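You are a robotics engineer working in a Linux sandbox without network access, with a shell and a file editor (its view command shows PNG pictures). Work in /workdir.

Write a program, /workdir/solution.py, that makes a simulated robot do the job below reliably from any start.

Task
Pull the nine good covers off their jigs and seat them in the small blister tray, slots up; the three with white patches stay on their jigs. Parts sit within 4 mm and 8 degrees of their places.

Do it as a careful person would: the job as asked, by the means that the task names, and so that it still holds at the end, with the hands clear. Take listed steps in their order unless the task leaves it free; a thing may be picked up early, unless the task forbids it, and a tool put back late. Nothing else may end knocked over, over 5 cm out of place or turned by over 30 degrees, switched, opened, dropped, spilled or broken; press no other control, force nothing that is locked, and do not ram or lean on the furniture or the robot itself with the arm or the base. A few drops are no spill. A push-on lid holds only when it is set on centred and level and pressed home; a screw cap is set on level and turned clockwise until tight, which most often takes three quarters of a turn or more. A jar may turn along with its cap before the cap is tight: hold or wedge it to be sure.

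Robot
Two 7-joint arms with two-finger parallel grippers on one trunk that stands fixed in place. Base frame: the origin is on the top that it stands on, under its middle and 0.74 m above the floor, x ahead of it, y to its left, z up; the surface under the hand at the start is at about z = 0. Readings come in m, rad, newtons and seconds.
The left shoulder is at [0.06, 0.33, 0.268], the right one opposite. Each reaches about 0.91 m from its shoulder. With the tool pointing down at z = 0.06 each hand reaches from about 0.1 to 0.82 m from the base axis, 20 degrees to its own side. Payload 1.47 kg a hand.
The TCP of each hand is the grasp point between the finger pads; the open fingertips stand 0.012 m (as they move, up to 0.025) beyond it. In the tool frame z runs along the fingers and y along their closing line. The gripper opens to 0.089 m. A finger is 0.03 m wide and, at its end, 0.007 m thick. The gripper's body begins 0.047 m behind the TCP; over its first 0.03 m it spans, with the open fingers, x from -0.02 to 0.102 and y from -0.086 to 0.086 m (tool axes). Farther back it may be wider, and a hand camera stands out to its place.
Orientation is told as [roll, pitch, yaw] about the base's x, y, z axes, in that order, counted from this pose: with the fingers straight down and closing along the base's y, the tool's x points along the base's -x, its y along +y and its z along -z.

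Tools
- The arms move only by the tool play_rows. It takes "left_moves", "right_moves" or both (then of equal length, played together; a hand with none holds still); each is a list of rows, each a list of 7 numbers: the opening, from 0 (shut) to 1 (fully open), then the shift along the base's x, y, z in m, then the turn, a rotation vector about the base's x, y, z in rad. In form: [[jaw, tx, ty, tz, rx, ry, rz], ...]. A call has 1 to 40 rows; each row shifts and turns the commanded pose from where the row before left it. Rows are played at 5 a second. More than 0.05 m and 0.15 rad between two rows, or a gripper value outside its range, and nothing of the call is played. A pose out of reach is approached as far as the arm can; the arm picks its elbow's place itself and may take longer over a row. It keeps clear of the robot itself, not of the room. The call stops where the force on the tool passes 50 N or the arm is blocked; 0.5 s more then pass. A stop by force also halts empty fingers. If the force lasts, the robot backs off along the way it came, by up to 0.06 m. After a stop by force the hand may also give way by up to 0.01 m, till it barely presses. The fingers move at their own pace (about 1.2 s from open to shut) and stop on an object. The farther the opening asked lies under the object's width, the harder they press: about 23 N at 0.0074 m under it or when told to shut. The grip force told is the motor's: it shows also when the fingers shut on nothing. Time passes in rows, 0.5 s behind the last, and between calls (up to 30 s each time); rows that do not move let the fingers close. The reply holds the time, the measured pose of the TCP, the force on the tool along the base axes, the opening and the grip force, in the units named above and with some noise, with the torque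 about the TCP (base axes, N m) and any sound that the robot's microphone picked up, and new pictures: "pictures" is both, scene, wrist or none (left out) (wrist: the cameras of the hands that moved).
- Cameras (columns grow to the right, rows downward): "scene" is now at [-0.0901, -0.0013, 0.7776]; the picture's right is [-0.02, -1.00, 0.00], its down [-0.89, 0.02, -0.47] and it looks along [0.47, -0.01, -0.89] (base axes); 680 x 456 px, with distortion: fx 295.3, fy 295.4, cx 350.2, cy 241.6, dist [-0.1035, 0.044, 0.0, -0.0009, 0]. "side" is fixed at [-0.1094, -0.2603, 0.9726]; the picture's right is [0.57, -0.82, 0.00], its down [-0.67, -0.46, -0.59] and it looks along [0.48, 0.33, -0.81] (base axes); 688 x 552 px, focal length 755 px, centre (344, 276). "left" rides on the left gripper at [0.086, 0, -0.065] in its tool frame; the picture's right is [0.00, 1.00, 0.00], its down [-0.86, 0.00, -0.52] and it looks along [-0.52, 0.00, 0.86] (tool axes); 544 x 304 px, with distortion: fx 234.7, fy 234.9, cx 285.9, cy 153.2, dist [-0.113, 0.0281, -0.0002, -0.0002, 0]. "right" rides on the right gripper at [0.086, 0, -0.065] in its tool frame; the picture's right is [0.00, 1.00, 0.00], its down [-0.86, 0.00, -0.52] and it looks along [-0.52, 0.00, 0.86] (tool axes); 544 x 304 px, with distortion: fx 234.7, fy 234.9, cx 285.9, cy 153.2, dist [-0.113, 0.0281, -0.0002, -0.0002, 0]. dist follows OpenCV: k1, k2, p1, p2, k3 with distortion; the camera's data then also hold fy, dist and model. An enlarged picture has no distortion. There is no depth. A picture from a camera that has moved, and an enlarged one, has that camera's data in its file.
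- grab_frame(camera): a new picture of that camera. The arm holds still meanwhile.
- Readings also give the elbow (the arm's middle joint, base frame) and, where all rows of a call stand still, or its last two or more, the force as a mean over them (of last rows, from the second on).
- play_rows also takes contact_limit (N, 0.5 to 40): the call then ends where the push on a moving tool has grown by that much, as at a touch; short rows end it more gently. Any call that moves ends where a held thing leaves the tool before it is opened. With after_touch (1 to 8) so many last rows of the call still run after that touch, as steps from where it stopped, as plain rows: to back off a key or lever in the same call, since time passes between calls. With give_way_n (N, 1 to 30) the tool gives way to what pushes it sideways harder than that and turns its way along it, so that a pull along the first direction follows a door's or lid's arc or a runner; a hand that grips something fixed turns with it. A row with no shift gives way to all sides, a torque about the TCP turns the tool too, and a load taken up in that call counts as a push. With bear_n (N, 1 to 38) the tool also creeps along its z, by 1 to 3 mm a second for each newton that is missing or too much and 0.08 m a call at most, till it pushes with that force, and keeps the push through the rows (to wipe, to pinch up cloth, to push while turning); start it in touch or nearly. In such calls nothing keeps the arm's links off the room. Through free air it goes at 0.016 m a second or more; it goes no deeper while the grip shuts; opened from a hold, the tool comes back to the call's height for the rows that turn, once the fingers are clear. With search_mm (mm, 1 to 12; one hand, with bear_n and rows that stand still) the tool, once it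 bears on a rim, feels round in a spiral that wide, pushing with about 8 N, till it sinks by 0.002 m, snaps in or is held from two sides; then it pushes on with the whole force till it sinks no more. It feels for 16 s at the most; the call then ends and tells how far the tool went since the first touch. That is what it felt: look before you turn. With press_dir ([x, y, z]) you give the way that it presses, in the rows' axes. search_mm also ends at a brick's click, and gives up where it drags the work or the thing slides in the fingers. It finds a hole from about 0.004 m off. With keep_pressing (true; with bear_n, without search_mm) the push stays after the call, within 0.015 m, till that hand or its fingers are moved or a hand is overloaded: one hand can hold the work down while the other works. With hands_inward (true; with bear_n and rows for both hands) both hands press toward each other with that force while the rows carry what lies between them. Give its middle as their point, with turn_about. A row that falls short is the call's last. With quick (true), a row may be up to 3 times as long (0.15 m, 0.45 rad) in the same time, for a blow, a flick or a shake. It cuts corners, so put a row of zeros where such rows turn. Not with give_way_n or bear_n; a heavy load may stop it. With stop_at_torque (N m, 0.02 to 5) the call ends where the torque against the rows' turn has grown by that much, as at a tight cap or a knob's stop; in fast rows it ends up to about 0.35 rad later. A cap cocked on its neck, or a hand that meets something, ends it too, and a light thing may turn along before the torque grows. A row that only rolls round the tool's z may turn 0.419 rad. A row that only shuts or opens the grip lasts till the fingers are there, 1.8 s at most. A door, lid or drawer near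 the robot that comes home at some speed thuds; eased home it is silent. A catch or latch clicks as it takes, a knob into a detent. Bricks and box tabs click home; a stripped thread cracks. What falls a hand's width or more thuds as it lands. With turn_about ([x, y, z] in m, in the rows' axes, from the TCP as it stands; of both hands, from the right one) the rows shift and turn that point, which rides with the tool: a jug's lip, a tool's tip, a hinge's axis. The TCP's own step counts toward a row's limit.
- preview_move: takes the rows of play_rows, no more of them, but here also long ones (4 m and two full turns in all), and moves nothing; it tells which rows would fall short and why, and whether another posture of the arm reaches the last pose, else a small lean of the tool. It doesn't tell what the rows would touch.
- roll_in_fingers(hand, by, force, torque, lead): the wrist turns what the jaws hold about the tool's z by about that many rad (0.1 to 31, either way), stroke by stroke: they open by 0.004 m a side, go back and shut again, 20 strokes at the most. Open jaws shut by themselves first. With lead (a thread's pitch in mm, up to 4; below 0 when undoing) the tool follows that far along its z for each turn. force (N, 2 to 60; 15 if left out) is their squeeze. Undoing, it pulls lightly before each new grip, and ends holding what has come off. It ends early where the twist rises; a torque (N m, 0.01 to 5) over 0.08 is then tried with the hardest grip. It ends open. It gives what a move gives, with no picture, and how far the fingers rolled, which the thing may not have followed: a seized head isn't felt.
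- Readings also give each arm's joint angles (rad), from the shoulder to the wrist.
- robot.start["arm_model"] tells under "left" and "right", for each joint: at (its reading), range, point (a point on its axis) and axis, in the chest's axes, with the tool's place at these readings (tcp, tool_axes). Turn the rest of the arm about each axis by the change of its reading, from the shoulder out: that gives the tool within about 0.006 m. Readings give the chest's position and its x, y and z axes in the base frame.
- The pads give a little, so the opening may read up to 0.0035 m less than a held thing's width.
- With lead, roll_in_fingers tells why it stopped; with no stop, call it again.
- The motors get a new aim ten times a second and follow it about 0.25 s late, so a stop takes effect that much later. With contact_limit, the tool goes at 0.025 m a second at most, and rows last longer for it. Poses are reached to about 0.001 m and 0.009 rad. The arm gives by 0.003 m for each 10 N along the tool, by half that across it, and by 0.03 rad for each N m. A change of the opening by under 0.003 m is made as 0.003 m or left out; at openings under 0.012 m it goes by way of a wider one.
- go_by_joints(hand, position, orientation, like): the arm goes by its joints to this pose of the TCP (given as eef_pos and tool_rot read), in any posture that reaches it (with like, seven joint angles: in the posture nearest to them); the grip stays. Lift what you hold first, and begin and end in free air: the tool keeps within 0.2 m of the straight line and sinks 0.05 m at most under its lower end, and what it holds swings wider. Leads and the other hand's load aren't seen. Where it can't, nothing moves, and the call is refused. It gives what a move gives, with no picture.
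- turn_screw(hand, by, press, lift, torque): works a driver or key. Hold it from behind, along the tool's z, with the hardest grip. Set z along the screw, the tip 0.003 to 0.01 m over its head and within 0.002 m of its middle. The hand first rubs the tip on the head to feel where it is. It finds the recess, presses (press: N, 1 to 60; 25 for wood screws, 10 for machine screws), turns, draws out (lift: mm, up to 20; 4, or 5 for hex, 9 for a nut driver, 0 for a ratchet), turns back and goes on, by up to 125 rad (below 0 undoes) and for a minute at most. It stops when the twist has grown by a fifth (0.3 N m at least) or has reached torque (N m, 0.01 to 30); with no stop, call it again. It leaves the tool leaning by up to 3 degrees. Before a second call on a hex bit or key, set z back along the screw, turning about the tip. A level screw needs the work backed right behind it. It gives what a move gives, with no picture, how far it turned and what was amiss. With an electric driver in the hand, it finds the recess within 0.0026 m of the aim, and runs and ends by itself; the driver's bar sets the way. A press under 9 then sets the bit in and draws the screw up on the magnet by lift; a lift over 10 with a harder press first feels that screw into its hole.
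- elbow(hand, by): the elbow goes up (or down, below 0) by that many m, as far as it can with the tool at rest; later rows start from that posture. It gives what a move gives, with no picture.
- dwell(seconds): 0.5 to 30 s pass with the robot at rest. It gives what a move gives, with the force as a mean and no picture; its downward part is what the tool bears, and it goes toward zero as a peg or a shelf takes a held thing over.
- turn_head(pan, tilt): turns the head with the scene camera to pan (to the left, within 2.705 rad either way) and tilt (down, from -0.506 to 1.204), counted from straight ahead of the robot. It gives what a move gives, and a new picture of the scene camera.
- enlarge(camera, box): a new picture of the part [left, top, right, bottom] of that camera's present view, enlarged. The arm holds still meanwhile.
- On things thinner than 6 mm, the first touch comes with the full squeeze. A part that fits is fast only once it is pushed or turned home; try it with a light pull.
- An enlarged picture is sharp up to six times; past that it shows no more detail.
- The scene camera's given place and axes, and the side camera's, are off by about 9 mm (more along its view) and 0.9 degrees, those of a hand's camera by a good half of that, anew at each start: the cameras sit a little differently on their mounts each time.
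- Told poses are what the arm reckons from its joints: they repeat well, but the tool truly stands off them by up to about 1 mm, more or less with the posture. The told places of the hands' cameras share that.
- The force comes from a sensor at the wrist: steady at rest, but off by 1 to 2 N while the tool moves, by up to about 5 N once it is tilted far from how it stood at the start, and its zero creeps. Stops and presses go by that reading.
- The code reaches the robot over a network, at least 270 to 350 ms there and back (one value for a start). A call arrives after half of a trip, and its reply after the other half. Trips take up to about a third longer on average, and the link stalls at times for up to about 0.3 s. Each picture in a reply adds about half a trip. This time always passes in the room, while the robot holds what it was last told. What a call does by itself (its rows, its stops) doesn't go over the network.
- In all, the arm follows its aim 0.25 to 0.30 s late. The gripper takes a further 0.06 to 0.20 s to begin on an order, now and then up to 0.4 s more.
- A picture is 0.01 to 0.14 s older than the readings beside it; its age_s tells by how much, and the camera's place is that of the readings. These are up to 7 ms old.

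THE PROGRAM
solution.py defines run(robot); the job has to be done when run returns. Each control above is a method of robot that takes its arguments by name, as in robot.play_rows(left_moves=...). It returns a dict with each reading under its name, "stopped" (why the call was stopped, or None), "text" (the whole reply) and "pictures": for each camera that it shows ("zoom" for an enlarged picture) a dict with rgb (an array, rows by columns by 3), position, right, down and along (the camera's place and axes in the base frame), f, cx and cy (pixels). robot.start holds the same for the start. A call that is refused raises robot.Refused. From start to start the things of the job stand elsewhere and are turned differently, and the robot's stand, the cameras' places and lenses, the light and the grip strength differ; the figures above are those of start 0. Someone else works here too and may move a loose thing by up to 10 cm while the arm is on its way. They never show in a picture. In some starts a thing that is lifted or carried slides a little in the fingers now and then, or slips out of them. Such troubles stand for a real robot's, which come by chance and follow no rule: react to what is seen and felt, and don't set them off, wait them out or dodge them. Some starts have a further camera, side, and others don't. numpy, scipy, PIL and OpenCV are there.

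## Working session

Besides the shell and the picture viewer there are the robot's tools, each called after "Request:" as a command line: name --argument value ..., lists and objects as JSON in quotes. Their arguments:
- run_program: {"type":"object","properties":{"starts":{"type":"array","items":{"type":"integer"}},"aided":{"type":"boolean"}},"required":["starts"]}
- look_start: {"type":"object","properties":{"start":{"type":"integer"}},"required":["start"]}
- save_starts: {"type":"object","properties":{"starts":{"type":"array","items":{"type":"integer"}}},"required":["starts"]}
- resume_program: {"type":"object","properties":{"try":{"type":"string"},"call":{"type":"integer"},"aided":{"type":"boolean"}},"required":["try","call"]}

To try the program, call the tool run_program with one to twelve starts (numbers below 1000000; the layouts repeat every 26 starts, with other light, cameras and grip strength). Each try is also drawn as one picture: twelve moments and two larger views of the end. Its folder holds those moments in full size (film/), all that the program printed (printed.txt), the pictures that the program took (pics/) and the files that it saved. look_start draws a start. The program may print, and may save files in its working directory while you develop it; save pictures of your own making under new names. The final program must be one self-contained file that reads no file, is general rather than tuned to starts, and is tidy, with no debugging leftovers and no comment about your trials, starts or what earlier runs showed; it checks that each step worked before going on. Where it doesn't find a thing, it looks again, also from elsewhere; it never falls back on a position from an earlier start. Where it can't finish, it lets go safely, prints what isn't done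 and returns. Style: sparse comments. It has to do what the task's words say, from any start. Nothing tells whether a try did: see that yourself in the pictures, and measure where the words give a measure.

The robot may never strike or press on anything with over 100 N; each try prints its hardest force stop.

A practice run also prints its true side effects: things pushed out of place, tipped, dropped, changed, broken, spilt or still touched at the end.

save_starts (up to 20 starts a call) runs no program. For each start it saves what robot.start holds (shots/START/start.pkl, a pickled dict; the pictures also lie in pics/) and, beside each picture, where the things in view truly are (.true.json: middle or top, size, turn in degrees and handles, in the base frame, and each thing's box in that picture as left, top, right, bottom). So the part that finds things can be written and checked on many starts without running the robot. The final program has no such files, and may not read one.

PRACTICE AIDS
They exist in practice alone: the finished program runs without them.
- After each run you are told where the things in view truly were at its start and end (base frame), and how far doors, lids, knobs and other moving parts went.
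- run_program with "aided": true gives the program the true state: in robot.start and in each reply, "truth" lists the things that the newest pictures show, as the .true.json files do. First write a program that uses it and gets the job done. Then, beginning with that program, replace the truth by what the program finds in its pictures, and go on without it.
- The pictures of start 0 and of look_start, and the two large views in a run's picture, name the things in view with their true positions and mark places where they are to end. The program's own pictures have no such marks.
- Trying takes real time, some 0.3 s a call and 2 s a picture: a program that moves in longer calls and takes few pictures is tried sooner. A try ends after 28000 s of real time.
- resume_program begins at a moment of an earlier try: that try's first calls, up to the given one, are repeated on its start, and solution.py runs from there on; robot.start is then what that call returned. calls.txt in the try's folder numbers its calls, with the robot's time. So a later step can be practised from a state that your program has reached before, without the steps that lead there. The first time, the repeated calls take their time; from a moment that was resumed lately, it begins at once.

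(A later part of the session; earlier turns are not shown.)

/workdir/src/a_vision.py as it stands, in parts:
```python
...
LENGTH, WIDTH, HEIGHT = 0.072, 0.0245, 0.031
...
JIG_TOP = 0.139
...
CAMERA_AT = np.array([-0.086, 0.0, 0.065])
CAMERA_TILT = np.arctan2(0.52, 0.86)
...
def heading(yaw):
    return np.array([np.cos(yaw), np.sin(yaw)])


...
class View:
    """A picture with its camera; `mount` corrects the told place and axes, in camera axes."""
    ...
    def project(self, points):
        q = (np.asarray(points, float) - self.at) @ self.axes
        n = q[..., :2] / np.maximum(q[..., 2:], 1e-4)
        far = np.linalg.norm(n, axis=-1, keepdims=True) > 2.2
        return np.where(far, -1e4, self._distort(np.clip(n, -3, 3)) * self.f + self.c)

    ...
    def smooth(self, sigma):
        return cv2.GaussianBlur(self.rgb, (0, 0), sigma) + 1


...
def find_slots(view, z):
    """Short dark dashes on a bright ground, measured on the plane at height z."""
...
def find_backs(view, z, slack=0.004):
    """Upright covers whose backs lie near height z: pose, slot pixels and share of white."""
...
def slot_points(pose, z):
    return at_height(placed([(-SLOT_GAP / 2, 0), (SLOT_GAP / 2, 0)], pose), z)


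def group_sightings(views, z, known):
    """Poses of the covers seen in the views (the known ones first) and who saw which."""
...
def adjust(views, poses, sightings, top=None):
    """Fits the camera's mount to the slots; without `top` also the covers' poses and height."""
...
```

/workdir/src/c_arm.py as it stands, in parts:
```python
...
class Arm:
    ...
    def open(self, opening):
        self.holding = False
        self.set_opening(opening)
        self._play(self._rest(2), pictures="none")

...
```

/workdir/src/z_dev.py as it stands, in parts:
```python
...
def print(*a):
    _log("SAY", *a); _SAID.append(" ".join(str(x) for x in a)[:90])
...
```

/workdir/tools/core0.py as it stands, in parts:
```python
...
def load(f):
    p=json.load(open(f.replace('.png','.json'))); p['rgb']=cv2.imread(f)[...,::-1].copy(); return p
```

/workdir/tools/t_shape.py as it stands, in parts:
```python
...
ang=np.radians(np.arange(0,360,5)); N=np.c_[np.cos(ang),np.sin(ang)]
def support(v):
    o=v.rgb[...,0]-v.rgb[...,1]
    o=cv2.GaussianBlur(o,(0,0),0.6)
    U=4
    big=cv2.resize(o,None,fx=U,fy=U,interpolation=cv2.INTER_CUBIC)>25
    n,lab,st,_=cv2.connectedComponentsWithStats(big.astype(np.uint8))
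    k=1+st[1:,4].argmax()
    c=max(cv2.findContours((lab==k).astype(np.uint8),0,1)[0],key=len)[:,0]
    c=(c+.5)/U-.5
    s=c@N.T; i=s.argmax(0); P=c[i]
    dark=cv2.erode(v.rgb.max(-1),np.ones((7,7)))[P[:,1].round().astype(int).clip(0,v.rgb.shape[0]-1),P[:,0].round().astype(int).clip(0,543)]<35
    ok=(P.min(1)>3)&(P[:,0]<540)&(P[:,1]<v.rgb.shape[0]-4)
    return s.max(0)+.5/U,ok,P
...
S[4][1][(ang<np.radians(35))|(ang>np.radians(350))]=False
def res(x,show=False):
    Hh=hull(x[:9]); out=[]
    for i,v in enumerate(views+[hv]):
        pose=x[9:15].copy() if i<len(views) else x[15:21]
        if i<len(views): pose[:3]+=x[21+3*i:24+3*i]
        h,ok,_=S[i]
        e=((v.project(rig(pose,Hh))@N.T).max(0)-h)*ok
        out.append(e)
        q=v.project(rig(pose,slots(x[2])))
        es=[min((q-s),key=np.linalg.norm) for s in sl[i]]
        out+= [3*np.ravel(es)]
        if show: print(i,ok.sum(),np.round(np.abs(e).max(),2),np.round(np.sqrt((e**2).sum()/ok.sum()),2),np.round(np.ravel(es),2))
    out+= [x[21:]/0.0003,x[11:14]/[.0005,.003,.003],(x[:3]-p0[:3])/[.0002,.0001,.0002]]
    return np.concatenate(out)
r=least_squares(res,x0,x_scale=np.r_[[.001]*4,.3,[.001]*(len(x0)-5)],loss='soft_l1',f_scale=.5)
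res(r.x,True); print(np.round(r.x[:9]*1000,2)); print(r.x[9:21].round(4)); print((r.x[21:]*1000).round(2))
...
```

View /workdir/pics/m_fit.png

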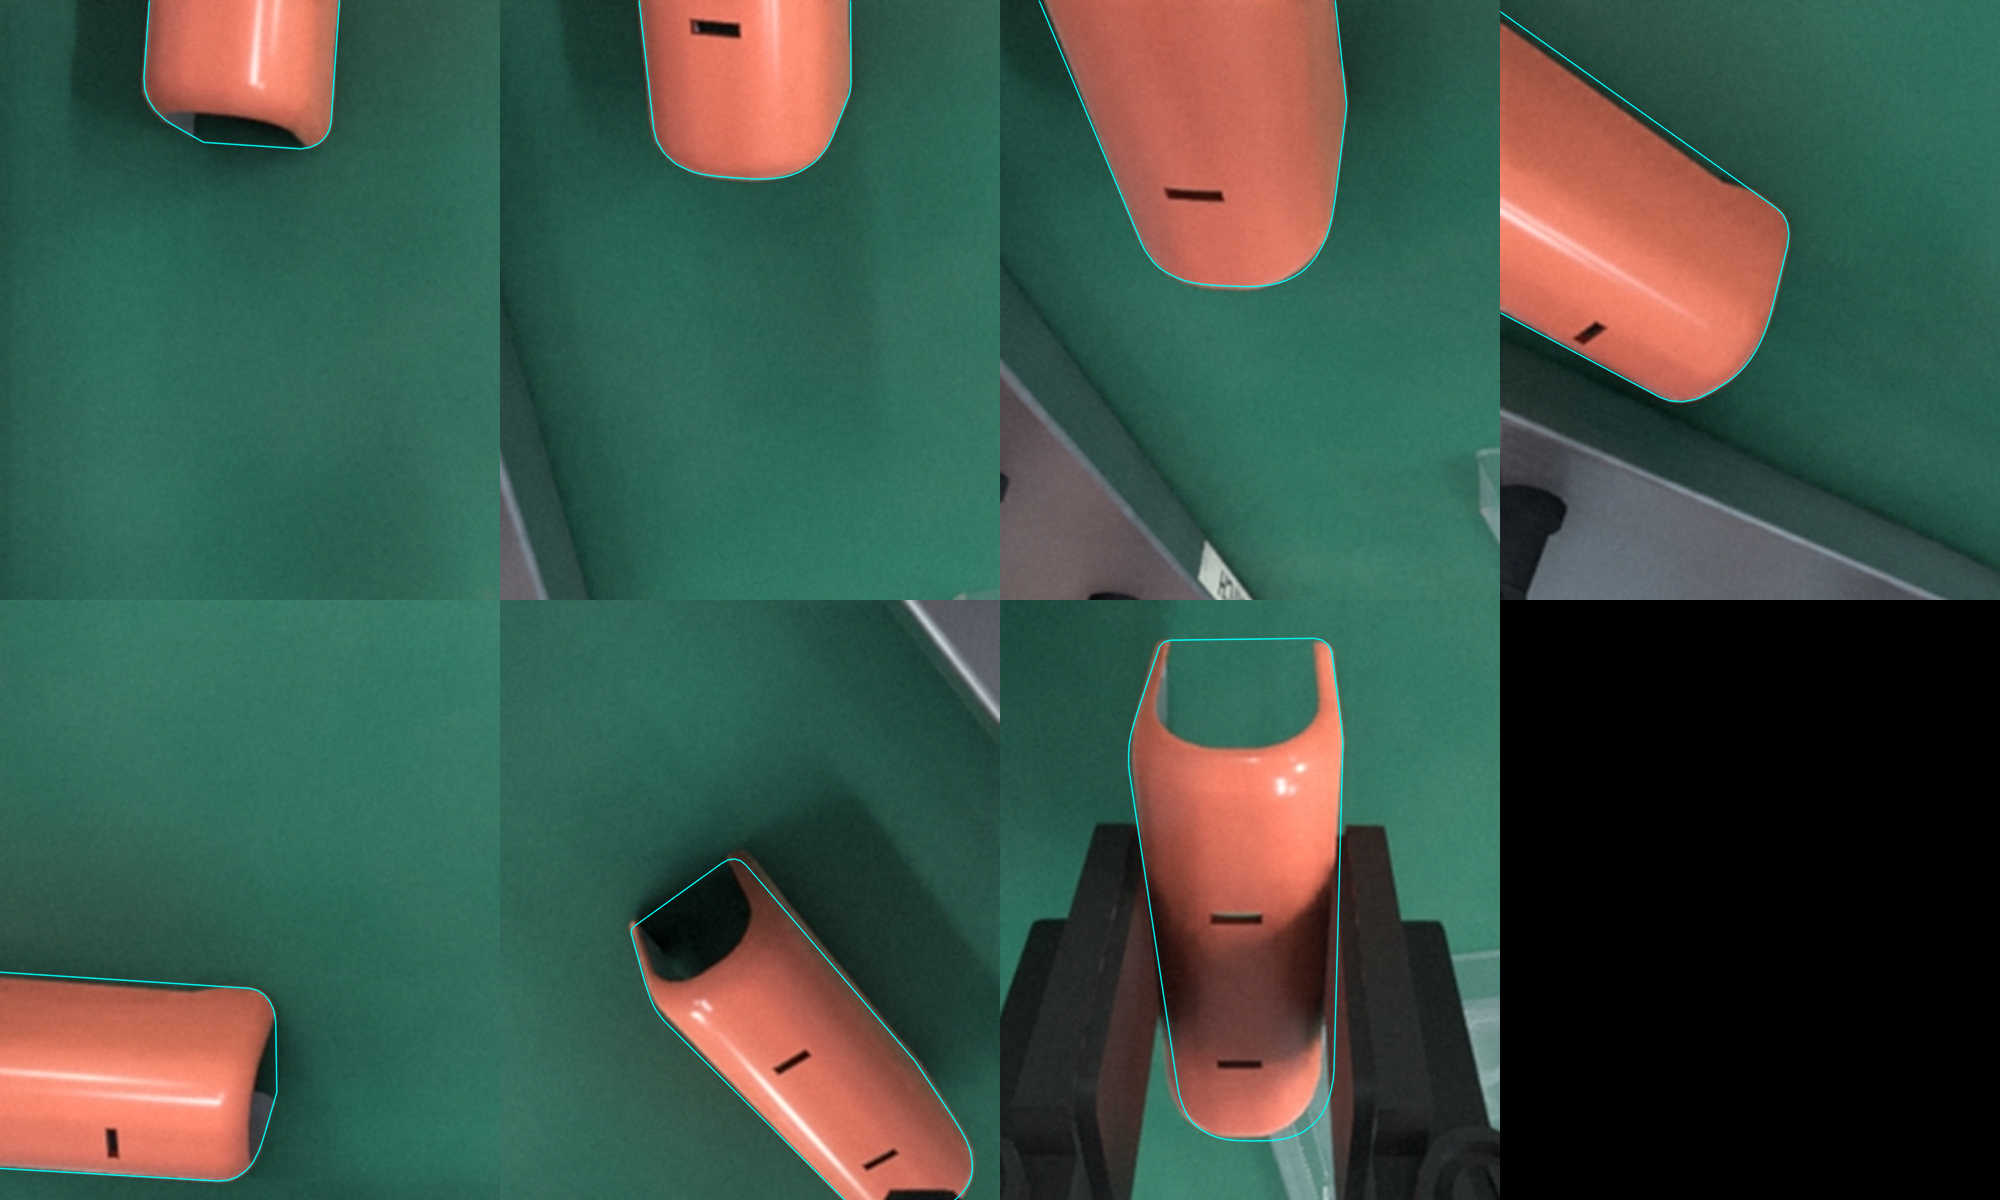

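```bash
cd /workdir && python3 - <<'E'
s=open('tools/t_shape.py').read()
s=s.replace("def support(v):\n    o=v.rgb[...,0]-v.rgb[...,1]","def support(v):\n    o=v.rgb[...,0]-v.rgb[...,1]\n    if v is hv:\n        o[112:,:208]=-50; o[112:,296:]=-50; o[215:,:212]=-50; o[215:,294:]=-50")
s=s.replace(">25\n",">12\n")
s=s.replace("def res(x,show=False):","S[6][1][(np.abs(np.sin(ang))<0.6)&(np.sin(ang)>0.05)]=False\nS[5][1][(ang>np.radians(30))&(ang<np.radians(150))]=False\ndef res(x,show=False):")
s=s.replace("r=least_squares(res,x0,x_scale=np.r_[[.001]*4,.3,[.001]*(len(x0)-5)],loss='soft_l1',f_scale=.5)","""sc=np.r_[[.001]*4,.3,[.001]*4,([.001]*3+[.02]*3)*2,[.001]*(len(x0)-21)]
def jac(x):
    J=[]
    for i in range(len(x)):
        e=np.zeros(len(x)); e[i]=sc[i]*.1; J.append((res(x+e)-res(x-e))/2/e[i])
    return np.array(J).T
r=least_squares(res,x0,jac,x_scale=sc,loss='soft_l1',f_scale=.5,max_nfev=40)""")
open('tools/t_shape.py','w').write(s)
E
python3 tools/t_shape.py
```

```text
[0, 1, 3, 2, 1, 2, 5]
0 26 0.69 0.3 []
1 36 2.01 0.47 [-0.12 -0.08]
2 33 0.75 0.34 [-0.41 -0.92]
3 35 2.57 0.53 [-0.04  0.28]
4 29 0.81 0.28 [ 0.06 -0.03]
5 49 0.8 0.37 [-0.5   1.08 -0.01  0.39]
6 58 0.93 0.27 [-0.21 -0.04  0.25  0.19]
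[7.19600e+01 2.45100e+01 3.10200e+01 1.37600e+01 2.45814e+03 5.15000e+00
 4.42000e+00 5.63000e+00 1.10000e-01]
[ 2.9810e-01 -2.0760e-01  4.0000e-04 -9.0000e-04  1.3000e-03 -1.6430e+00
  2.6860e-01 -1.4120e-01  3.1900e-02 -7.7000e-03 -9.7000e-03 -1.5736e+00]
[ 0.36 -0.01  0.11 -0.09 -0.13 -0.51 -0.25  0.06 -0.23  0.01  0.08  0.18
  0.07  0.27  0.12 -0.   -0.89  0.05]/workdir/tools/t_shape.py:10: RuntimeWarning: divide by zero encountered in power
  y=(W/2-ins)*np.abs(np.cos(t))**(2/n); z=H-a+(a-ins)*np.abs(np.sin(t))**(2/n)
<string>:92: RuntimeWarning: invalid value encountered in matmul
```

View /workdir/pics/m_fit.png

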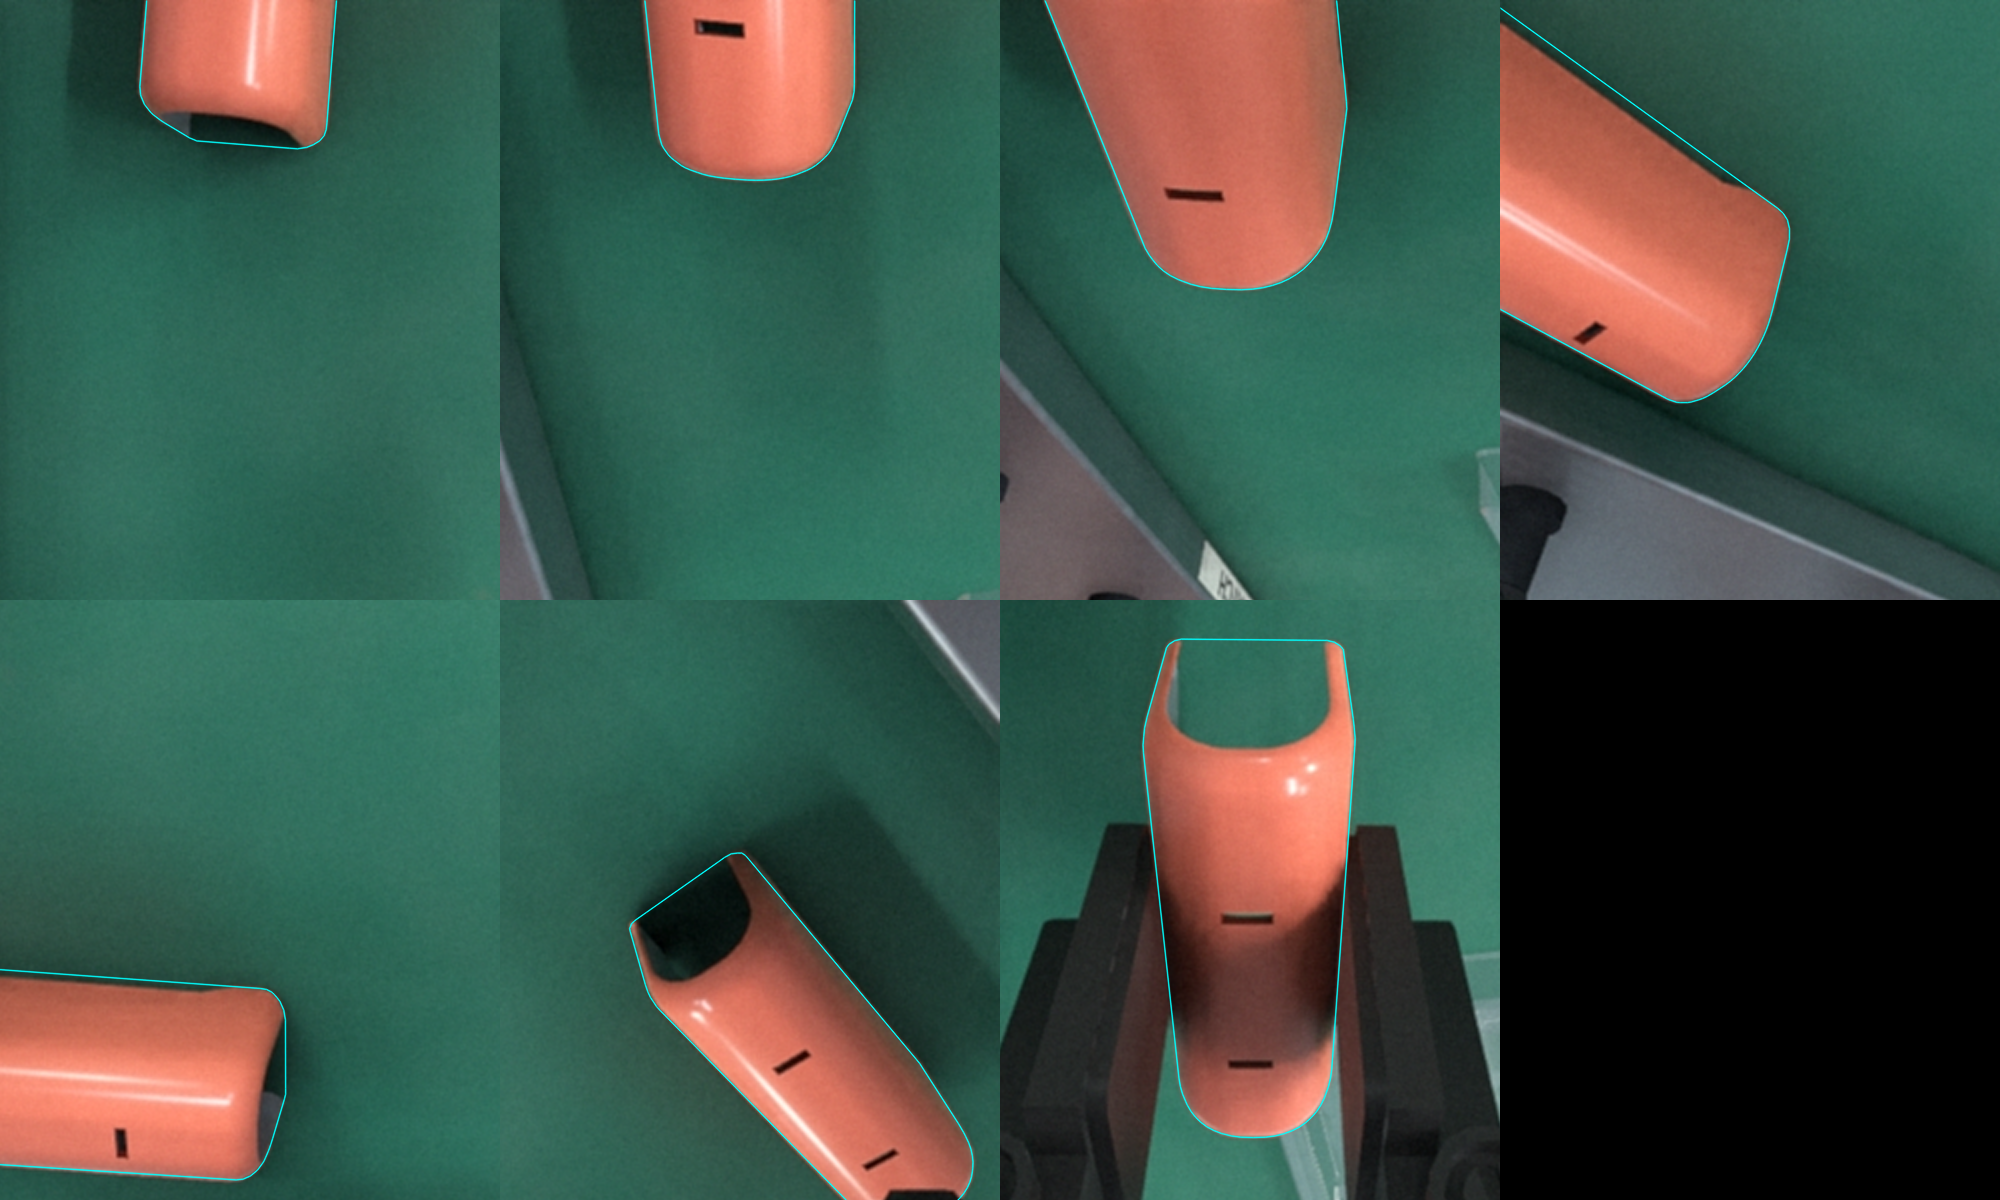

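```bash
cd /workdir && cat > src/b_cover.py <<'E'


# ---------------------------------------------------------------- covers, by their outline

def cover_shape(arch=0.0138, curl_in=0.0052, curl_along=0.0044, foot=0.0056):
    """Points and normals on the outside of a cover's ends, about the middle of its back."""
    around, curl = np.meshgrid(np.linspace(0, np.pi / 2, 12), np.linspace(0, np.pi / 2, 7))
    x, inset = LENGTH / 2 - curl_along * (1 - np.sin(curl)), curl_in * (1 - np.cos(curl))
    cos, sin = np.abs(np.cos(around)), np.sin(around)
    back = [x, (WIDTH / 2 - inset) * cos ** 0.81, (arch - inset) * sin ** 0.81 - arch,
            np.sin(curl), np.cos(curl) * cos, np.cos(curl) * sin]
    feet = [np.minimum(x, LENGTH / 2 - foot * (1 - sin)), WIDTH / 2 - inset, foot * (1 - cos) - HEIGHT,
            np.sin(curl), np.cos(curl), 0 * x]
    quarter = np.concatenate([np.stack(part, -1).reshape(-1, 6) for part in (back, feet)])
    whole = np.concatenate([quarter * np.tile((i, j, 1), 2) for i in (-1, 1) for j in (-1, 1)])
    return whole[:, :3], whole[:, 3:]


SHAPE, SHAPE_NORMALS = cover_shape()
SLOTS = slot_points(np.zeros(3), 0.0)
COMPASS = heading(np.radians(np.arange(0, 360, 7.5))).T


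def posed(points, pose):
    """Points of a cover at the pose (x, y, z, roll, pitch, yaw)."""
    return Rot.from_euler("xyz", pose[3:]).apply(points) + pose[:3]


def orange_edge(view, window):
    """Edge points, finer than a pixel, of the orange within the window."""
    x, y, w, h = cv2.boundingRect(window.astype(np.uint8))
    if min(w, h) < 4:
        return np.zeros((0, 2))
    rgb = view.smooth(0.5)[y:y + h, x:x + w]
    orange = cv2.resize(rgb[..., 0] - 1.2 * rgb[..., 1], None, fx=4, fy=4, interpolation=cv2.INTER_CUBIC) > 4
    contours = cv2.findContours(orange.astype(np.uint8), cv2.RETR_LIST, cv2.CHAIN_APPROX_NONE)[0]
    points = np.concatenate([np.zeros((0, 1, 2))] + [c for c in contours if len(c) > 60])[:, 0]
    points = (points + 0.5) / 4 - 0.5 + (x, y)
    inner = cv2.erode(window.astype(np.uint8), np.ones((3, 3), np.uint8), borderValue=0)
    return points[inner[tuple(np.round(points[:, ::-1]).astype(int).T)] > 0]


def match_outline(view, edge, pose, radius):
    """Pairs the cover's outermost point in each direction with the outermost edge point near it."""
    points = posed(SHAPE, pose)
    toward = view.at - points
    facing = np.sum((posed(SHAPE_NORMALS, pose) - pose[:3]) * toward, 1) > -0.15 * np.linalg.norm(toward, axis=1)
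    pixels = view.project(points)
    picks = np.where(facing[:, None], pixels @ COMPASS.T, -np.inf).argmax(0)
    if not len(edge):
        return SHAPE[:0], COMPASS[:0], np.zeros(0)
    distance = np.linalg.norm(edge[:, None] - pixels[picks], axis=-1)
    extent = np.where(distance < radius, edge @ COMPASS.T, -np.inf)
    found = distance[extent.argmax(0), np.arange(len(COMPASS))] < 0.9 * radius
    return SHAPE[picks[found]], COMPASS[found], extent.max(0)[found]


def fit_cover(sights, pose, leeway, radii):
    """Fits the pose to (view, edge points, slot pixels) triples; also gives the misfits in pixels."""
    start = np.array(pose, float)
    for radius in radii:
        matches = [match_outline(view, edge, pose, radius) for view, edge, _ in sights]

        def misfit(pose):
            errors = [(pose - start) / leeway * 0.3]
            for (view, _, slots), (points, directions, extents) in zip(sights, matches):
                pixels = view.project(posed(np.r_[SLOTS, points], pose))
                errors.append(np.sum(pixels[2:] * directions, 1) - extents)
                if slots is not None:
                    errors.append(3 * np.ravel(pixels[:2] - slots))
            return np.concatenate(errors)

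        pose = least_squares(misfit, pose, x_scale=leeway, loss="soft_l1", f_scale=min(radius, 20) / 8 + 0.1,
                             max_nfev=20).x
    return pose, misfit(pose)[6:]


def fit_held(view, pose):
    """The pose of the cover between the fingers, from a view in the hand's frame; None if unclear."""
    slots = [slot for slot in find_slots(view, pose[2])
             if abs(slot["at"][1]) < 0.005 and abs(slot["at"][0]) < 0.06 and abs(slot["across"][1]) > 0.9]
    pairs = [(a, b) for a, b in itertools.permutations(slots, 2) if 0.016 < b["at"][0] - a["at"][0] < 0.045]
    if not pairs:
        return None
    slots = np.array([slot["pixel"] for slot in min(pairs, key=lambda pair: abs(pair[0]["at"][0] + pair[1]["at"][0]))])
    window = np.zeros(view.rgb.shape[:2], np.uint8)
    for sign in (-1, 1):
        finger = np.array(list(itertools.product((-0.014, 0.014), (sign * 0.0115, sign * 0.04), (-0.025, 0.03))))
        cv2.fillConvexPoly(window, cv2.convexHull(view.project(finger + (0, slots_y(view, slots), 0)).astype(np.int32)), 1)
    return None
E
cat > tools/t_held.py <<'E'
import sys,pickle,numpy as np,cv2,json,glob,re
exec(open('src/a_vision.py').read()); exec(open('src/b_cover.py').read())
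from core0 import load
E
ls runs/007_start0/pics | grep -c png; grep -n "PIC\|grab_frame" runs/007_start0/log.txt | cut -c1-130 | head -40; cat runs/007_start0/pics/030_left.json 2>/dev/null | head -c 900; ls runs/007_start0/pics/*left.png | head -30 | xargs -n1 basename | tr '\n' ' '
```

```text
130
6:    9.2   #6 l 5 [0.4249, 0.1859, 0.2839] [-0.003, 0.4, 0.171] F [0.3, 1.7, 0.1] op 0.0888 PIC 
7:   12.3   #8 l 8 [0.4247, -0.0354, 0.2824] [0.0, 0.401, 0.169] F [0.1, 2.1, 0.2] op 0.0888 PIC 
8:   16.7   #10 l 13 [0.405, -0.0109, 0.2828] [-0.004, 0.452, 1.569] F [-0.3, -0.8, -0.5] op 0.0888 PIC 
9:   19.4   #12 l 6 [0.4061, 0.1451, 0.28] [0.007, -0.001, 1.576] F [0.1, 0.2, 0.1] op 0.0888 PIC 
10:   23.3   #14 l 12 [0.4425, 0.0618, 0.2782] [0.002, -0.002, 2.866] F [-0.2, 0.0, -0.1] op 0.0888 PIC 
11:   30.5   #16 l 24 [0.3968, -0.1269, 0.2847] [-0.001, 0.199, 0.172] F [0.1, 1.1, 0.0] op 0.0888 PIC 
12:   34.5   #18 l 7 [0.3951, 0.0716, 0.2843] [-0.003, 0.199, 0.172] F [0.6, 0.7, 0.1] op 0.0888 PIC 
14:   40.5   #20 l 15 [0.1858, 0.0523, 0.2042] [0.0, 0.347, 1.742] F [-0.2, -0.9, -0.3] op 0.0888 PIC 
16:   43.9   #22 l 8 [0.3795, 0.0935, 0.1915] [-0.001, 0.005, 1.668] F [0.3, -0.1, 0.0] op 0.0447 PIC 
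23:   54.6   #28 l 8 [0.1865, 0.053, 0.2048] [0.007, 0.353, 1.758] F [-0.1, -1.0, -0.5] op 0.0243 PIC 
29:   58.3   #31 l 8 [0.2412, -0.0188, 0.0842] [-0.003, -0.004, 1.754] F [0.3, 0.1, -0.6] op 0.0243 PIC 
36:   63.6   #34 grab_frame {camera=left}
42:   68.6   #37 l 2 [0.2416, -0.0183, 0.0938] [0.002, 0.0, 1.754] F [0.3, 0.4, 0.1] op 0.0315 PIC 
45:   72.2   #39 l 10 [0.3791, 0.0057, 0.1914] [-0.002, 0.0, 2.112] F [0.2, -0.2, 0.0] op 0.0447 PIC 
52:   82.7   #45 l 8 [0.1864, 0.0526, 0.2044] [-0.004, 0.351, 1.756] F [-0.2, -1.0, -0.5] op 0.0243 PIC 
58:   86.3   #48 l 8 [0.2259, 0.0606, 0.0852] [0.0, 0.0, 1.749] F [0.2, -0.1, -0.2] op 0.0243 PIC 
67:   93.8   #53 grab_frame {camera=left}
74:   98.9   #56 l 2 [0.2262, 0.0614, 0.0922] [0.002, 0.0, 1.758] F [0.1, 0.0, 0.1] op 0.0315 PIC 
77:  103.1   #58 l 13 [0.4594, 0.0929, 0.1913] [-0.002, -0.003, 2.024] F [-0.1, -0.1, -0.2] op 0.0447 PIC 
84:  113.8   #64 l 10 [0.1858, 0.0529, 0.2039] [0.002, 0.348, 1.761] F [-0.1, -1.1, -0.5] op 0.0243 PIC 
90:  117.6   #67 l 8 [0.2117, 0.1372, 0.0861] [0.002, 0.003, 1.753] F [0.0, -0.3, -0.2] op 0.0243 PIC 
97:  121.7   #70 grab_frame {camera=left}
104:  126.7   #73 l 8 [0.1849, 0.0526, 0.2046] [-0.003, 0.349, 1.751] F [0.0, -1.0, -0.7] op 0.0243 PIC 
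110:  130.2   #76 l 8 [0.2122, 0.1374, 0.0861] [0.0, 0.002, 1.752] F [-0.1, -0.1, -0.3] op 0.0243 PIC 
116:  134.4   #79 grab_frame {camera=left}
123:  139.6   #82 l 8 [0.1847, 0.0526, 0.205] [-0.001, 0.346, 1.752] F [-0.4, -0.9, -0.4] op 0.0243 PIC 
128:  143.2   #85 l 8 [0.2114, 0.1371, 0.0859] [0.002, 0.005, 1.758] F [0.1, -0.1, 0.3] op 0.0243 PIC 
137:  149.6   #90 grab_frame {camera=left}
144:  154.8   #93 l 8 [0.1861, 0.0526, 0.2049] [0.007, 0.34, 1.76] F [0.2, -0.8, -0.7] op 0.0243 PIC 
150:  158.5   #96 l 8 [0.2109, 0.1375, 0.0851] [-0.002, 0.007, 1.754] F [0.1, -0.2, 0.1] op 0.0243 PIC 
157:  163.2   #99 grab_frame {camera=left}
165:  168.5   #102 l 8 [0.1848, 0.0516, 0.2056] [0.001, 0.351, 1.752] F [0.0, -1.1, -0.6] op 0.0243 PIC 
171:  172.2   #105 l 8 [0.2127, 0.1317, 0.0852] [0.004, 0.001, 1.751] F [0.0, -0.1, -0.3] op 0.0243 PIC 
178:  175.4   #108 grab_frame {camera=left}
188:  180.5   #111 l 8 [0.1849, 0.0525, 0.2047] [0.0, 0.351, 1.754] F [-0.4, -1.3, -0.4] op 0.0243 PIC 
194:  184.1   #114 l 8 [0.2138, 0.1279, 0.0854] [-0.002, 0.0, 1.751] F [0.1, -0.1, 0.1] op 0.0243 PIC 
202:  188.9   #118 grab_frame {camera=left}
212:  194.0   #121 l 8 [0.1857, 0.0532, 0.2059] [0.002, 0.354, 1.759] F [0.0, -1.1, -0.5] op 0.0243 PIC 
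221:  197.6   #124 l 8 [0.2101, 0.1266, 0.0849] [0.0, -0.002, 1.757] F [0.1, -0.3, -0.1] op 0.0243 PIC 
228:  200.8   #127 grab_frame {camera=left}
000_left.png 007_left.png 009_left.png 012_left.png 014_left.png 017_left.png 020_left.png 023_left.png 026_left.png 028_left.png 036_left.png 040_left.png 044_left.png 048_left.png 050_left.png 058_left.png 062_left.png 069_left.png 072_left.png 075_left.png 083_left.png 086_left.png 090_left.png 094_left.png 097_left.png 101_left.png 104_left.png 108_left.png 114_left.png 117_left.png 
```

```bash
cd /workdir && python3 - <<'E'
s=open('src/b_cover.py').read()
i=s.index("def fit_held")
s=s[:i]+'''def fit_held(view, pose):
    """The pose of the cover between the fingers, from a view in the hand's frame; None if unclear."""
    slots = [slot for slot in find_slots(view, pose[2]) if abs(slot["at"][1]) < 0.005 and abs(slot["across"][1]) > 0.9]
    pairs = [(a, b) for a, b in itertools.permutations(slots, 2) if 0.016 < b["at"][0] - a["at"][0] < 0.045]
    if not pairs:
        return None
    pair = min(pairs, key=lambda pair: abs(pair[0]["at"][0] + pair[1]["at"][0] - 2 * pose[0]))
    pose = np.r_[(pair[0]["at"] + pair[1]["at"]) / 2, pose[2:]]
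    window = np.zeros(view.rgb.shape[:2], np.uint8)
    for xs, ys, zs, inside in (((-0.06, 0.06), (-0.02, 0.02), (-0.06, 0.01), 1),
                               ((-0.016, 0.016), (0.0115, 0.04), (-0.025, 0.03), 0),
                               ((-0.016, 0.016), (-0.0115, -0.04), (-0.025, 0.03), 0)):
        corners = view.project(np.array(list(itertools.product(xs, ys, zs))) + (0, pose[1], 0))
        cv2.fillConvexPoly(window, cv2.convexHull(corners.astype(np.int32)), inside)
    sight = (view, orange_edge(view, window), np.array([slot["pixel"] for slot in pair]))
    pose, errors = fit_cover([sight], pose, np.array([0.01, 0.003, 0.005, 0.01, 0.1, 0.01]), (25, 10, 5, 3))
    return pose if np.sum(np.abs(errors) < 0.8) > 18 and np.abs(errors[-4:]).max() < 2.5 else None
'''
open('src/b_cover.py','w').write(s)
E
cat > tools/t_held.py <<'E'
import sys,pickle,numpy as np,cv2,json,glob,re,time
exec(open('src/a_vision.py').read()); exec(open('src/b_cover.py').read())
from core0 import load
np.set_printoptions(precision=2,suppress=True,linewidth=200)
def calib(files):
    views=[View(load(f)) for f in files]
    for v in views: v.backs=find_backs(v,JIG_TOP)
    poses,s=group_sightings(views,JIG_TOP,[])
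    m,top,poses,e=adjust(views,poses,s); print('mount',m*1000,top,len(s),np.median(e)); return m
NOM_AX=np.array([[0,-1,0],[-np.cos(CAMERA_TILT),0,-np.sin(CAMERA_TILT)],[np.sin(CAMERA_TILT),0,-np.cos(CAMERA_TILT)]]).T
def own(f,m):
    p=load(f); p['position']=CAMERA_AT; p['right'],p['down'],p['along']=NOM_AX.T
    return View(p,m)
if __name__=='__main__':
  P='runs/007_start0/pics/%03d_left.png'
  m5=calib([P%i for i in (7,9,12,14,17)])
  m7=calib([P%i for i in (7,9,12,14,17,20,23)])
  m9=calib([P%i for i in (7,9,12,14,17,20,23,28,50,75)])
  ims=[]
  for i in (36,40,44,58,62,69,83,86,90,94,97,101):
    for m in (m7,m9):
        v=own(P%i,m); t=time.time()
        keep={}
        _f=fit_cover
        def fit_cover(*a):
            r=_f(*a); keep['r']=r; return r
        p=fit_held(v,np.array([0,0,-.007,0,0,0.])); fit_cover=_f
        p,e=keep['r']
        print(i,p[:3]*1000,np.degrees(p[3:]),len(e),(np.abs(e)<.8).sum(),e[-4:]/3,'%.2f'%np.median(abs(e)),'%.2fs'%(time.time()-t),end=' | ')
    print()
    im=cv2.resize(v.rgb[120:,220:330,::-1].astype(np.uint8),None,fx=3,fy=3,interpolation=cv2.INTER_CUBIC)
    q=cv2.convexHull(((v.project(posed(SHAPE,p))-(220,120)+.5)*3-.5).astype(np.float32))
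    cv2.polylines(im,[(q*16).astype(np.int32)],True,(255,255,0),1,cv2.LINE_AA,4); ims.append(im)
  cv2.imwrite('pics/m_fit.png',np.vstack([np.hstack(ims[:6]),np.hstack(ims[6:])]))
E
PYTHONPATH=tools python3 tools/t_held.py; grep -n "TRUE good" runs/007_start0/log.txt | head -24 | cut -c1-100; python3 -c "
import json;print({k:v for k,v in json.load(open('start0/pics/000_left.json')).items() if k in('position','right','down','along')})"
```

```text
24:   54.6       TRUE good cover [0.188, 0.045, 0.182] -79.0 tilt 20 [0.155, 0.209]
30:   58.3       TRUE good cover [0.241, -0.018, 0.06] -80.0 tilt 0 [0.044, 0.076]
37:   63.6       TRUE good cover [0.241, -0.018, 0.02] -80.0 tilt 0 [0.004, 0.035]
53:   82.7       TRUE good cover [0.188, 0.045, 0.183] -79.0 tilt 20 [0.156, 0.21]
59:   86.3       TRUE good cover [0.226, 0.06, 0.063] -80.0 tilt 0 [0.047, 0.078]
69:   93.8       TRUE good cover [0.226, 0.061, 0.02] -79.0 tilt 0 [0.004, 0.035]
85:  113.8       TRUE good cover [0.187, 0.045, 0.184] -79.0 tilt 19 [0.158, 0.21]
91:  117.6       TRUE good cover [0.212, 0.137, 0.065] -80.0 tilt 1 [0.048, 0.081]
98:  121.7       TRUE good cover [0.212, 0.136, 0.031] -80.0 tilt 1 [0.015, 0.048]
105:  126.7       TRUE good cover [0.186, 0.045, 0.185] -80.0 tilt 19 [0.158, 0.211]
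117:  134.4       TRUE good cover [0.212, 0.137, 0.031] -80.0 tilt 1 [0.015, 0.047]
129:  143.2       TRUE good cover [0.211, 0.136, 0.065] -79.0 tilt 1 [0.049, 0.081]
138:  149.6       TRUE good cover [0.226, 0.06, 0.02] -79.0 tilt 0 [0.004, 0.035]
145:  154.8       TRUE good cover [0.187, 0.045, 0.185] -79.0 tilt 19 [0.159, 0.211]
151:  158.5       TRUE good cover [0.211, 0.138, 0.067] -80.0 tilt 1 [0.051, 0.082]
158:  163.2       TRUE good cover [0.227, 0.06, 0.02] -79.0 tilt 0 [0.004, 0.035]
159:  163.2       TRUE good cover [0.213, 0.132, 0.031] -80.0 tilt 1 [0.015, 0.048]
166:  168.5       TRUE good cover [0.186, 0.046, 0.188] -80.0 tilt 19 [0.162, 0.214]
172:  172.2       TRUE good cover [0.212, 0.133, 0.068] -80.0 tilt 0 [0.052, 0.084]
180:  175.4       TRUE good cover [0.241, -0.018, 0.019] -80.0 tilt 0 [0.004, 0.035]
181:  175.4       TRUE good cover [0.227, 0.06, 0.019] -79.0 tilt 0 [0.004, 0.035]
182:  175.4       TRUE good cover [0.214, 0.13, 0.043] -80.0 tilt 1 [0.027, 0.06]
189:  180.5       TRUE good cover [0.186, 0.048, 0.188] -80.0 tilt 21 [0.161, 0.216]
195:  184.1       TRUE good cover [0.213, 0.129, 0.068] -80.0 tilt 1 [0.052, 0.084]
{'position': [0.3337, 0.192, 0.3648], 'right': [-0.0039, 1.0, -0.0011], 'down': [0.8557, 0.004, 0.5174], 'along': [0.5174, 0.0011, -0.8557]}Traceback (most recent call last):
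  File "/workdir/tools/t_held.py", line 1, in <module>
    import sys,pickle,numpy as np,cv2,json,glob,re,time
ModuleNotFoundError: No module named 'cv2'
```

View /workdir/pics/m_fit.png

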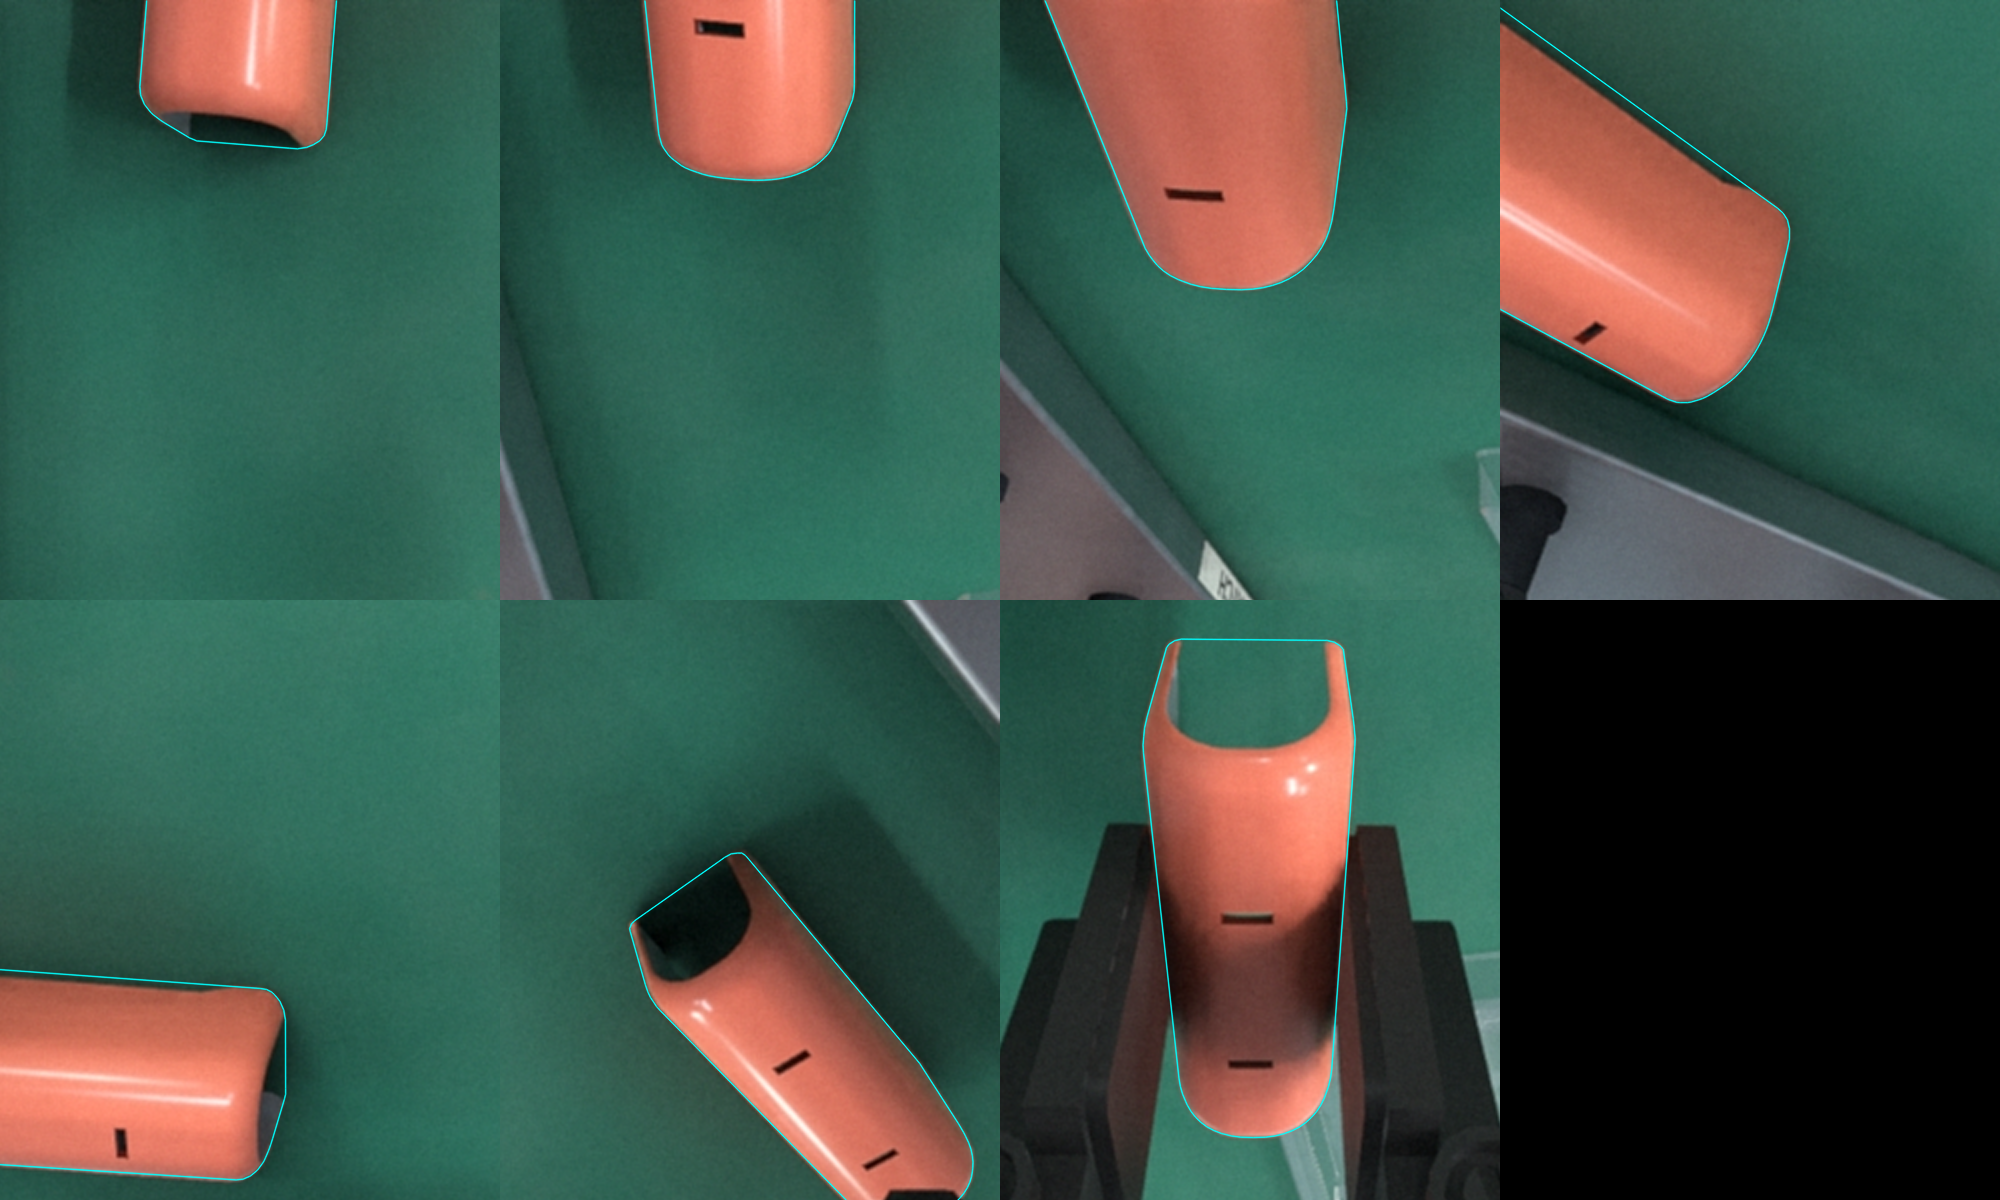

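```bash
cd /workdir && python3 - <<'E'
s=open('tools/t_held.py').read()
s=s.replace("p=load(f); p['position']=CAMERA_AT; p['right'],p['down'],p['along']=NOM_AX.T","p=load(f); p['position']=REL_AT; p['right'],p['down'],p['along']=REL_AX.T")
s=s.replace("def own(f,m):","""_p,_pose,_q=pickle.load(open('runs/008_start0/data.pkl','rb'))['held'][0]
_R=Rot.from_quat(_q); _v=View(_p); REL_AT=_R.inv().apply(_v.at-_pose[:3]); REL_AX=_R.inv().as_matrix()@_v.axes
print(REL_AT*1000)
def own(f,m):""")
open('tools/t_held.py','w').write(s)
E
python3 tools/t_held.py
```

```text
[-86.8    1.17  64.9 ]
mount [ 4.52 -3.77  9.98 -0.18  8.46 -7.52] 0.1394303442068312 43 0.1761620121973806
mount [ 4.6  -3.99 10.17 -1.23  8.09 -6.85] 0.13929301810855618 62 0.19318395554882883
mount [ 4.54 -4.24 10.21 -2.08  8.22 -6.72] 0.13922975007916247 70 0.19878248343481886
36 [ 0.61  1.67 -8.23] [-0.19  1.13 -0.01] 48 43 [-0.08  0.05  0.64 -0.37] 0.25 0.06s | 36 [ 0.48  1.62 -8.32] [-0.18  1.09 -0.01] 48 43 [-0.08  0.05  0.64 -0.37] 0.25 0.06s | 
40 [ 0.9   1.76 -8.33] [-0.15  0.81 -0.11] 49 44 [-0.14  0.01  0.77 -0.06] 0.32 0.06s | 40 [ 0.76  1.71 -8.42] [-0.14  0.76 -0.11] 49 44 [-0.14  0.01  0.77 -0.06] 0.32 0.06s | 
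44 [ 1.42  1.67 -8.69] [0.42 0.7  0.01] 47 38 [-0.06  0.03  0.31 -0.11] 0.40 0.05s | 44 [ 1.28  1.61 -8.78] [0.43 0.65 0.01] 47 38 [-0.06  0.03  0.31 -0.11] 0.40 0.05s | 
58 [-0.65  1.63 -6.88] [-0.13  1.09  0.14] 45 42 [-0.1   0.04  0.64 -0.28] 0.26 0.06s | 58 [-0.79  1.57 -6.97] [-0.12  1.04  0.14] 45 42 [-0.1   0.04  0.64 -0.28] 0.26 0.06s | 
62 [-0.7   1.62 -6.81] [0.02 1.07 0.01] 48 44 [-0.06  0.05  0.19 -0.2 ] 0.35 0.07s | 62 [-0.84  1.57 -6.9 ] [0.03 1.02 0.01] 48 44 [-0.06  0.05  0.19 -0.2 ] 0.35 0.06s | 
69 [-0.38  1.55 -7.05] [0.52 0.75 0.14] 30 28 [-0.    0.05  0.05 -0.1 ] 0.32 0.06s | 69 [-0.52  1.5  -7.14] [0.53 0.7  0.14] 30 28 [-0.    0.05  0.05 -0.1 ] 0.32 0.06s | 
83 [-1.59  1.51 -5.39] [ 0.1  -0.03  0.25] 34 32 [-0.05  0.05  0.13 -0.26] 0.29 0.06s | 83 [-1.73  1.45 -5.48] [ 0.11 -0.08  0.25] 34 32 [-0.05  0.05  0.13 -0.26] 0.29 0.07s | 
86 [-1.42  1.55 -5.53] [ 0.4  -0.3   0.21] 47 44 [-0.04  0.04  0.24 -0.19] 0.20 0.06s | 86 [-1.56  1.5  -5.63] [ 0.41 -0.34  0.21] 47 44 [-0.04  0.04  0.24 -0.19] 0.20 0.06s | 
90 [-1.79  1.57 -5.22] [-0.21 -0.07  0.08] 43 36 [-0.   -0.    0.12 -0.09] 0.28 0.05s | 90 [-1.93  1.52 -5.31] [-0.2  -0.12  0.08] 43 36 [ 0.   -0.    0.12 -0.09] 0.28 0.05s | 
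94 [-1.48  1.52 -5.49] [ 0.1  -0.03  0.28] 36 31 [-0.08  0.05  0.33 -0.35] 0.29 0.07s | 94 [-1.64  1.46 -5.57] [ 0.07 -0.08  0.23] 36 32 [-0.07  0.05  0.27 -0.34] 0.24 0.06s | 
97 [-1.48  1.61 -5.5 ] [ 0.21 -0.34  0.2 ] 47 44 [-0.05  0.04  0.28 -0.15] 0.23 0.05s | 97 [-1.62  1.55 -5.59] [ 0.21 -0.38  0.2 ] 47 44 [-0.05  0.04  0.28 -0.15] 0.23 0.06s | 
101 [-1.19  1.55 -5.68] [ 0.39 -0.37  0.14] 41 36 [-0.03  0.01  0.07 -0.13] 0.39 0.05s | 101 [-1.33  1.5  -5.78] [ 0.4  -0.42  0.14] 41 36 [-0.03  0.01  0.07 -0.13] 0.39 0.05s | 
```

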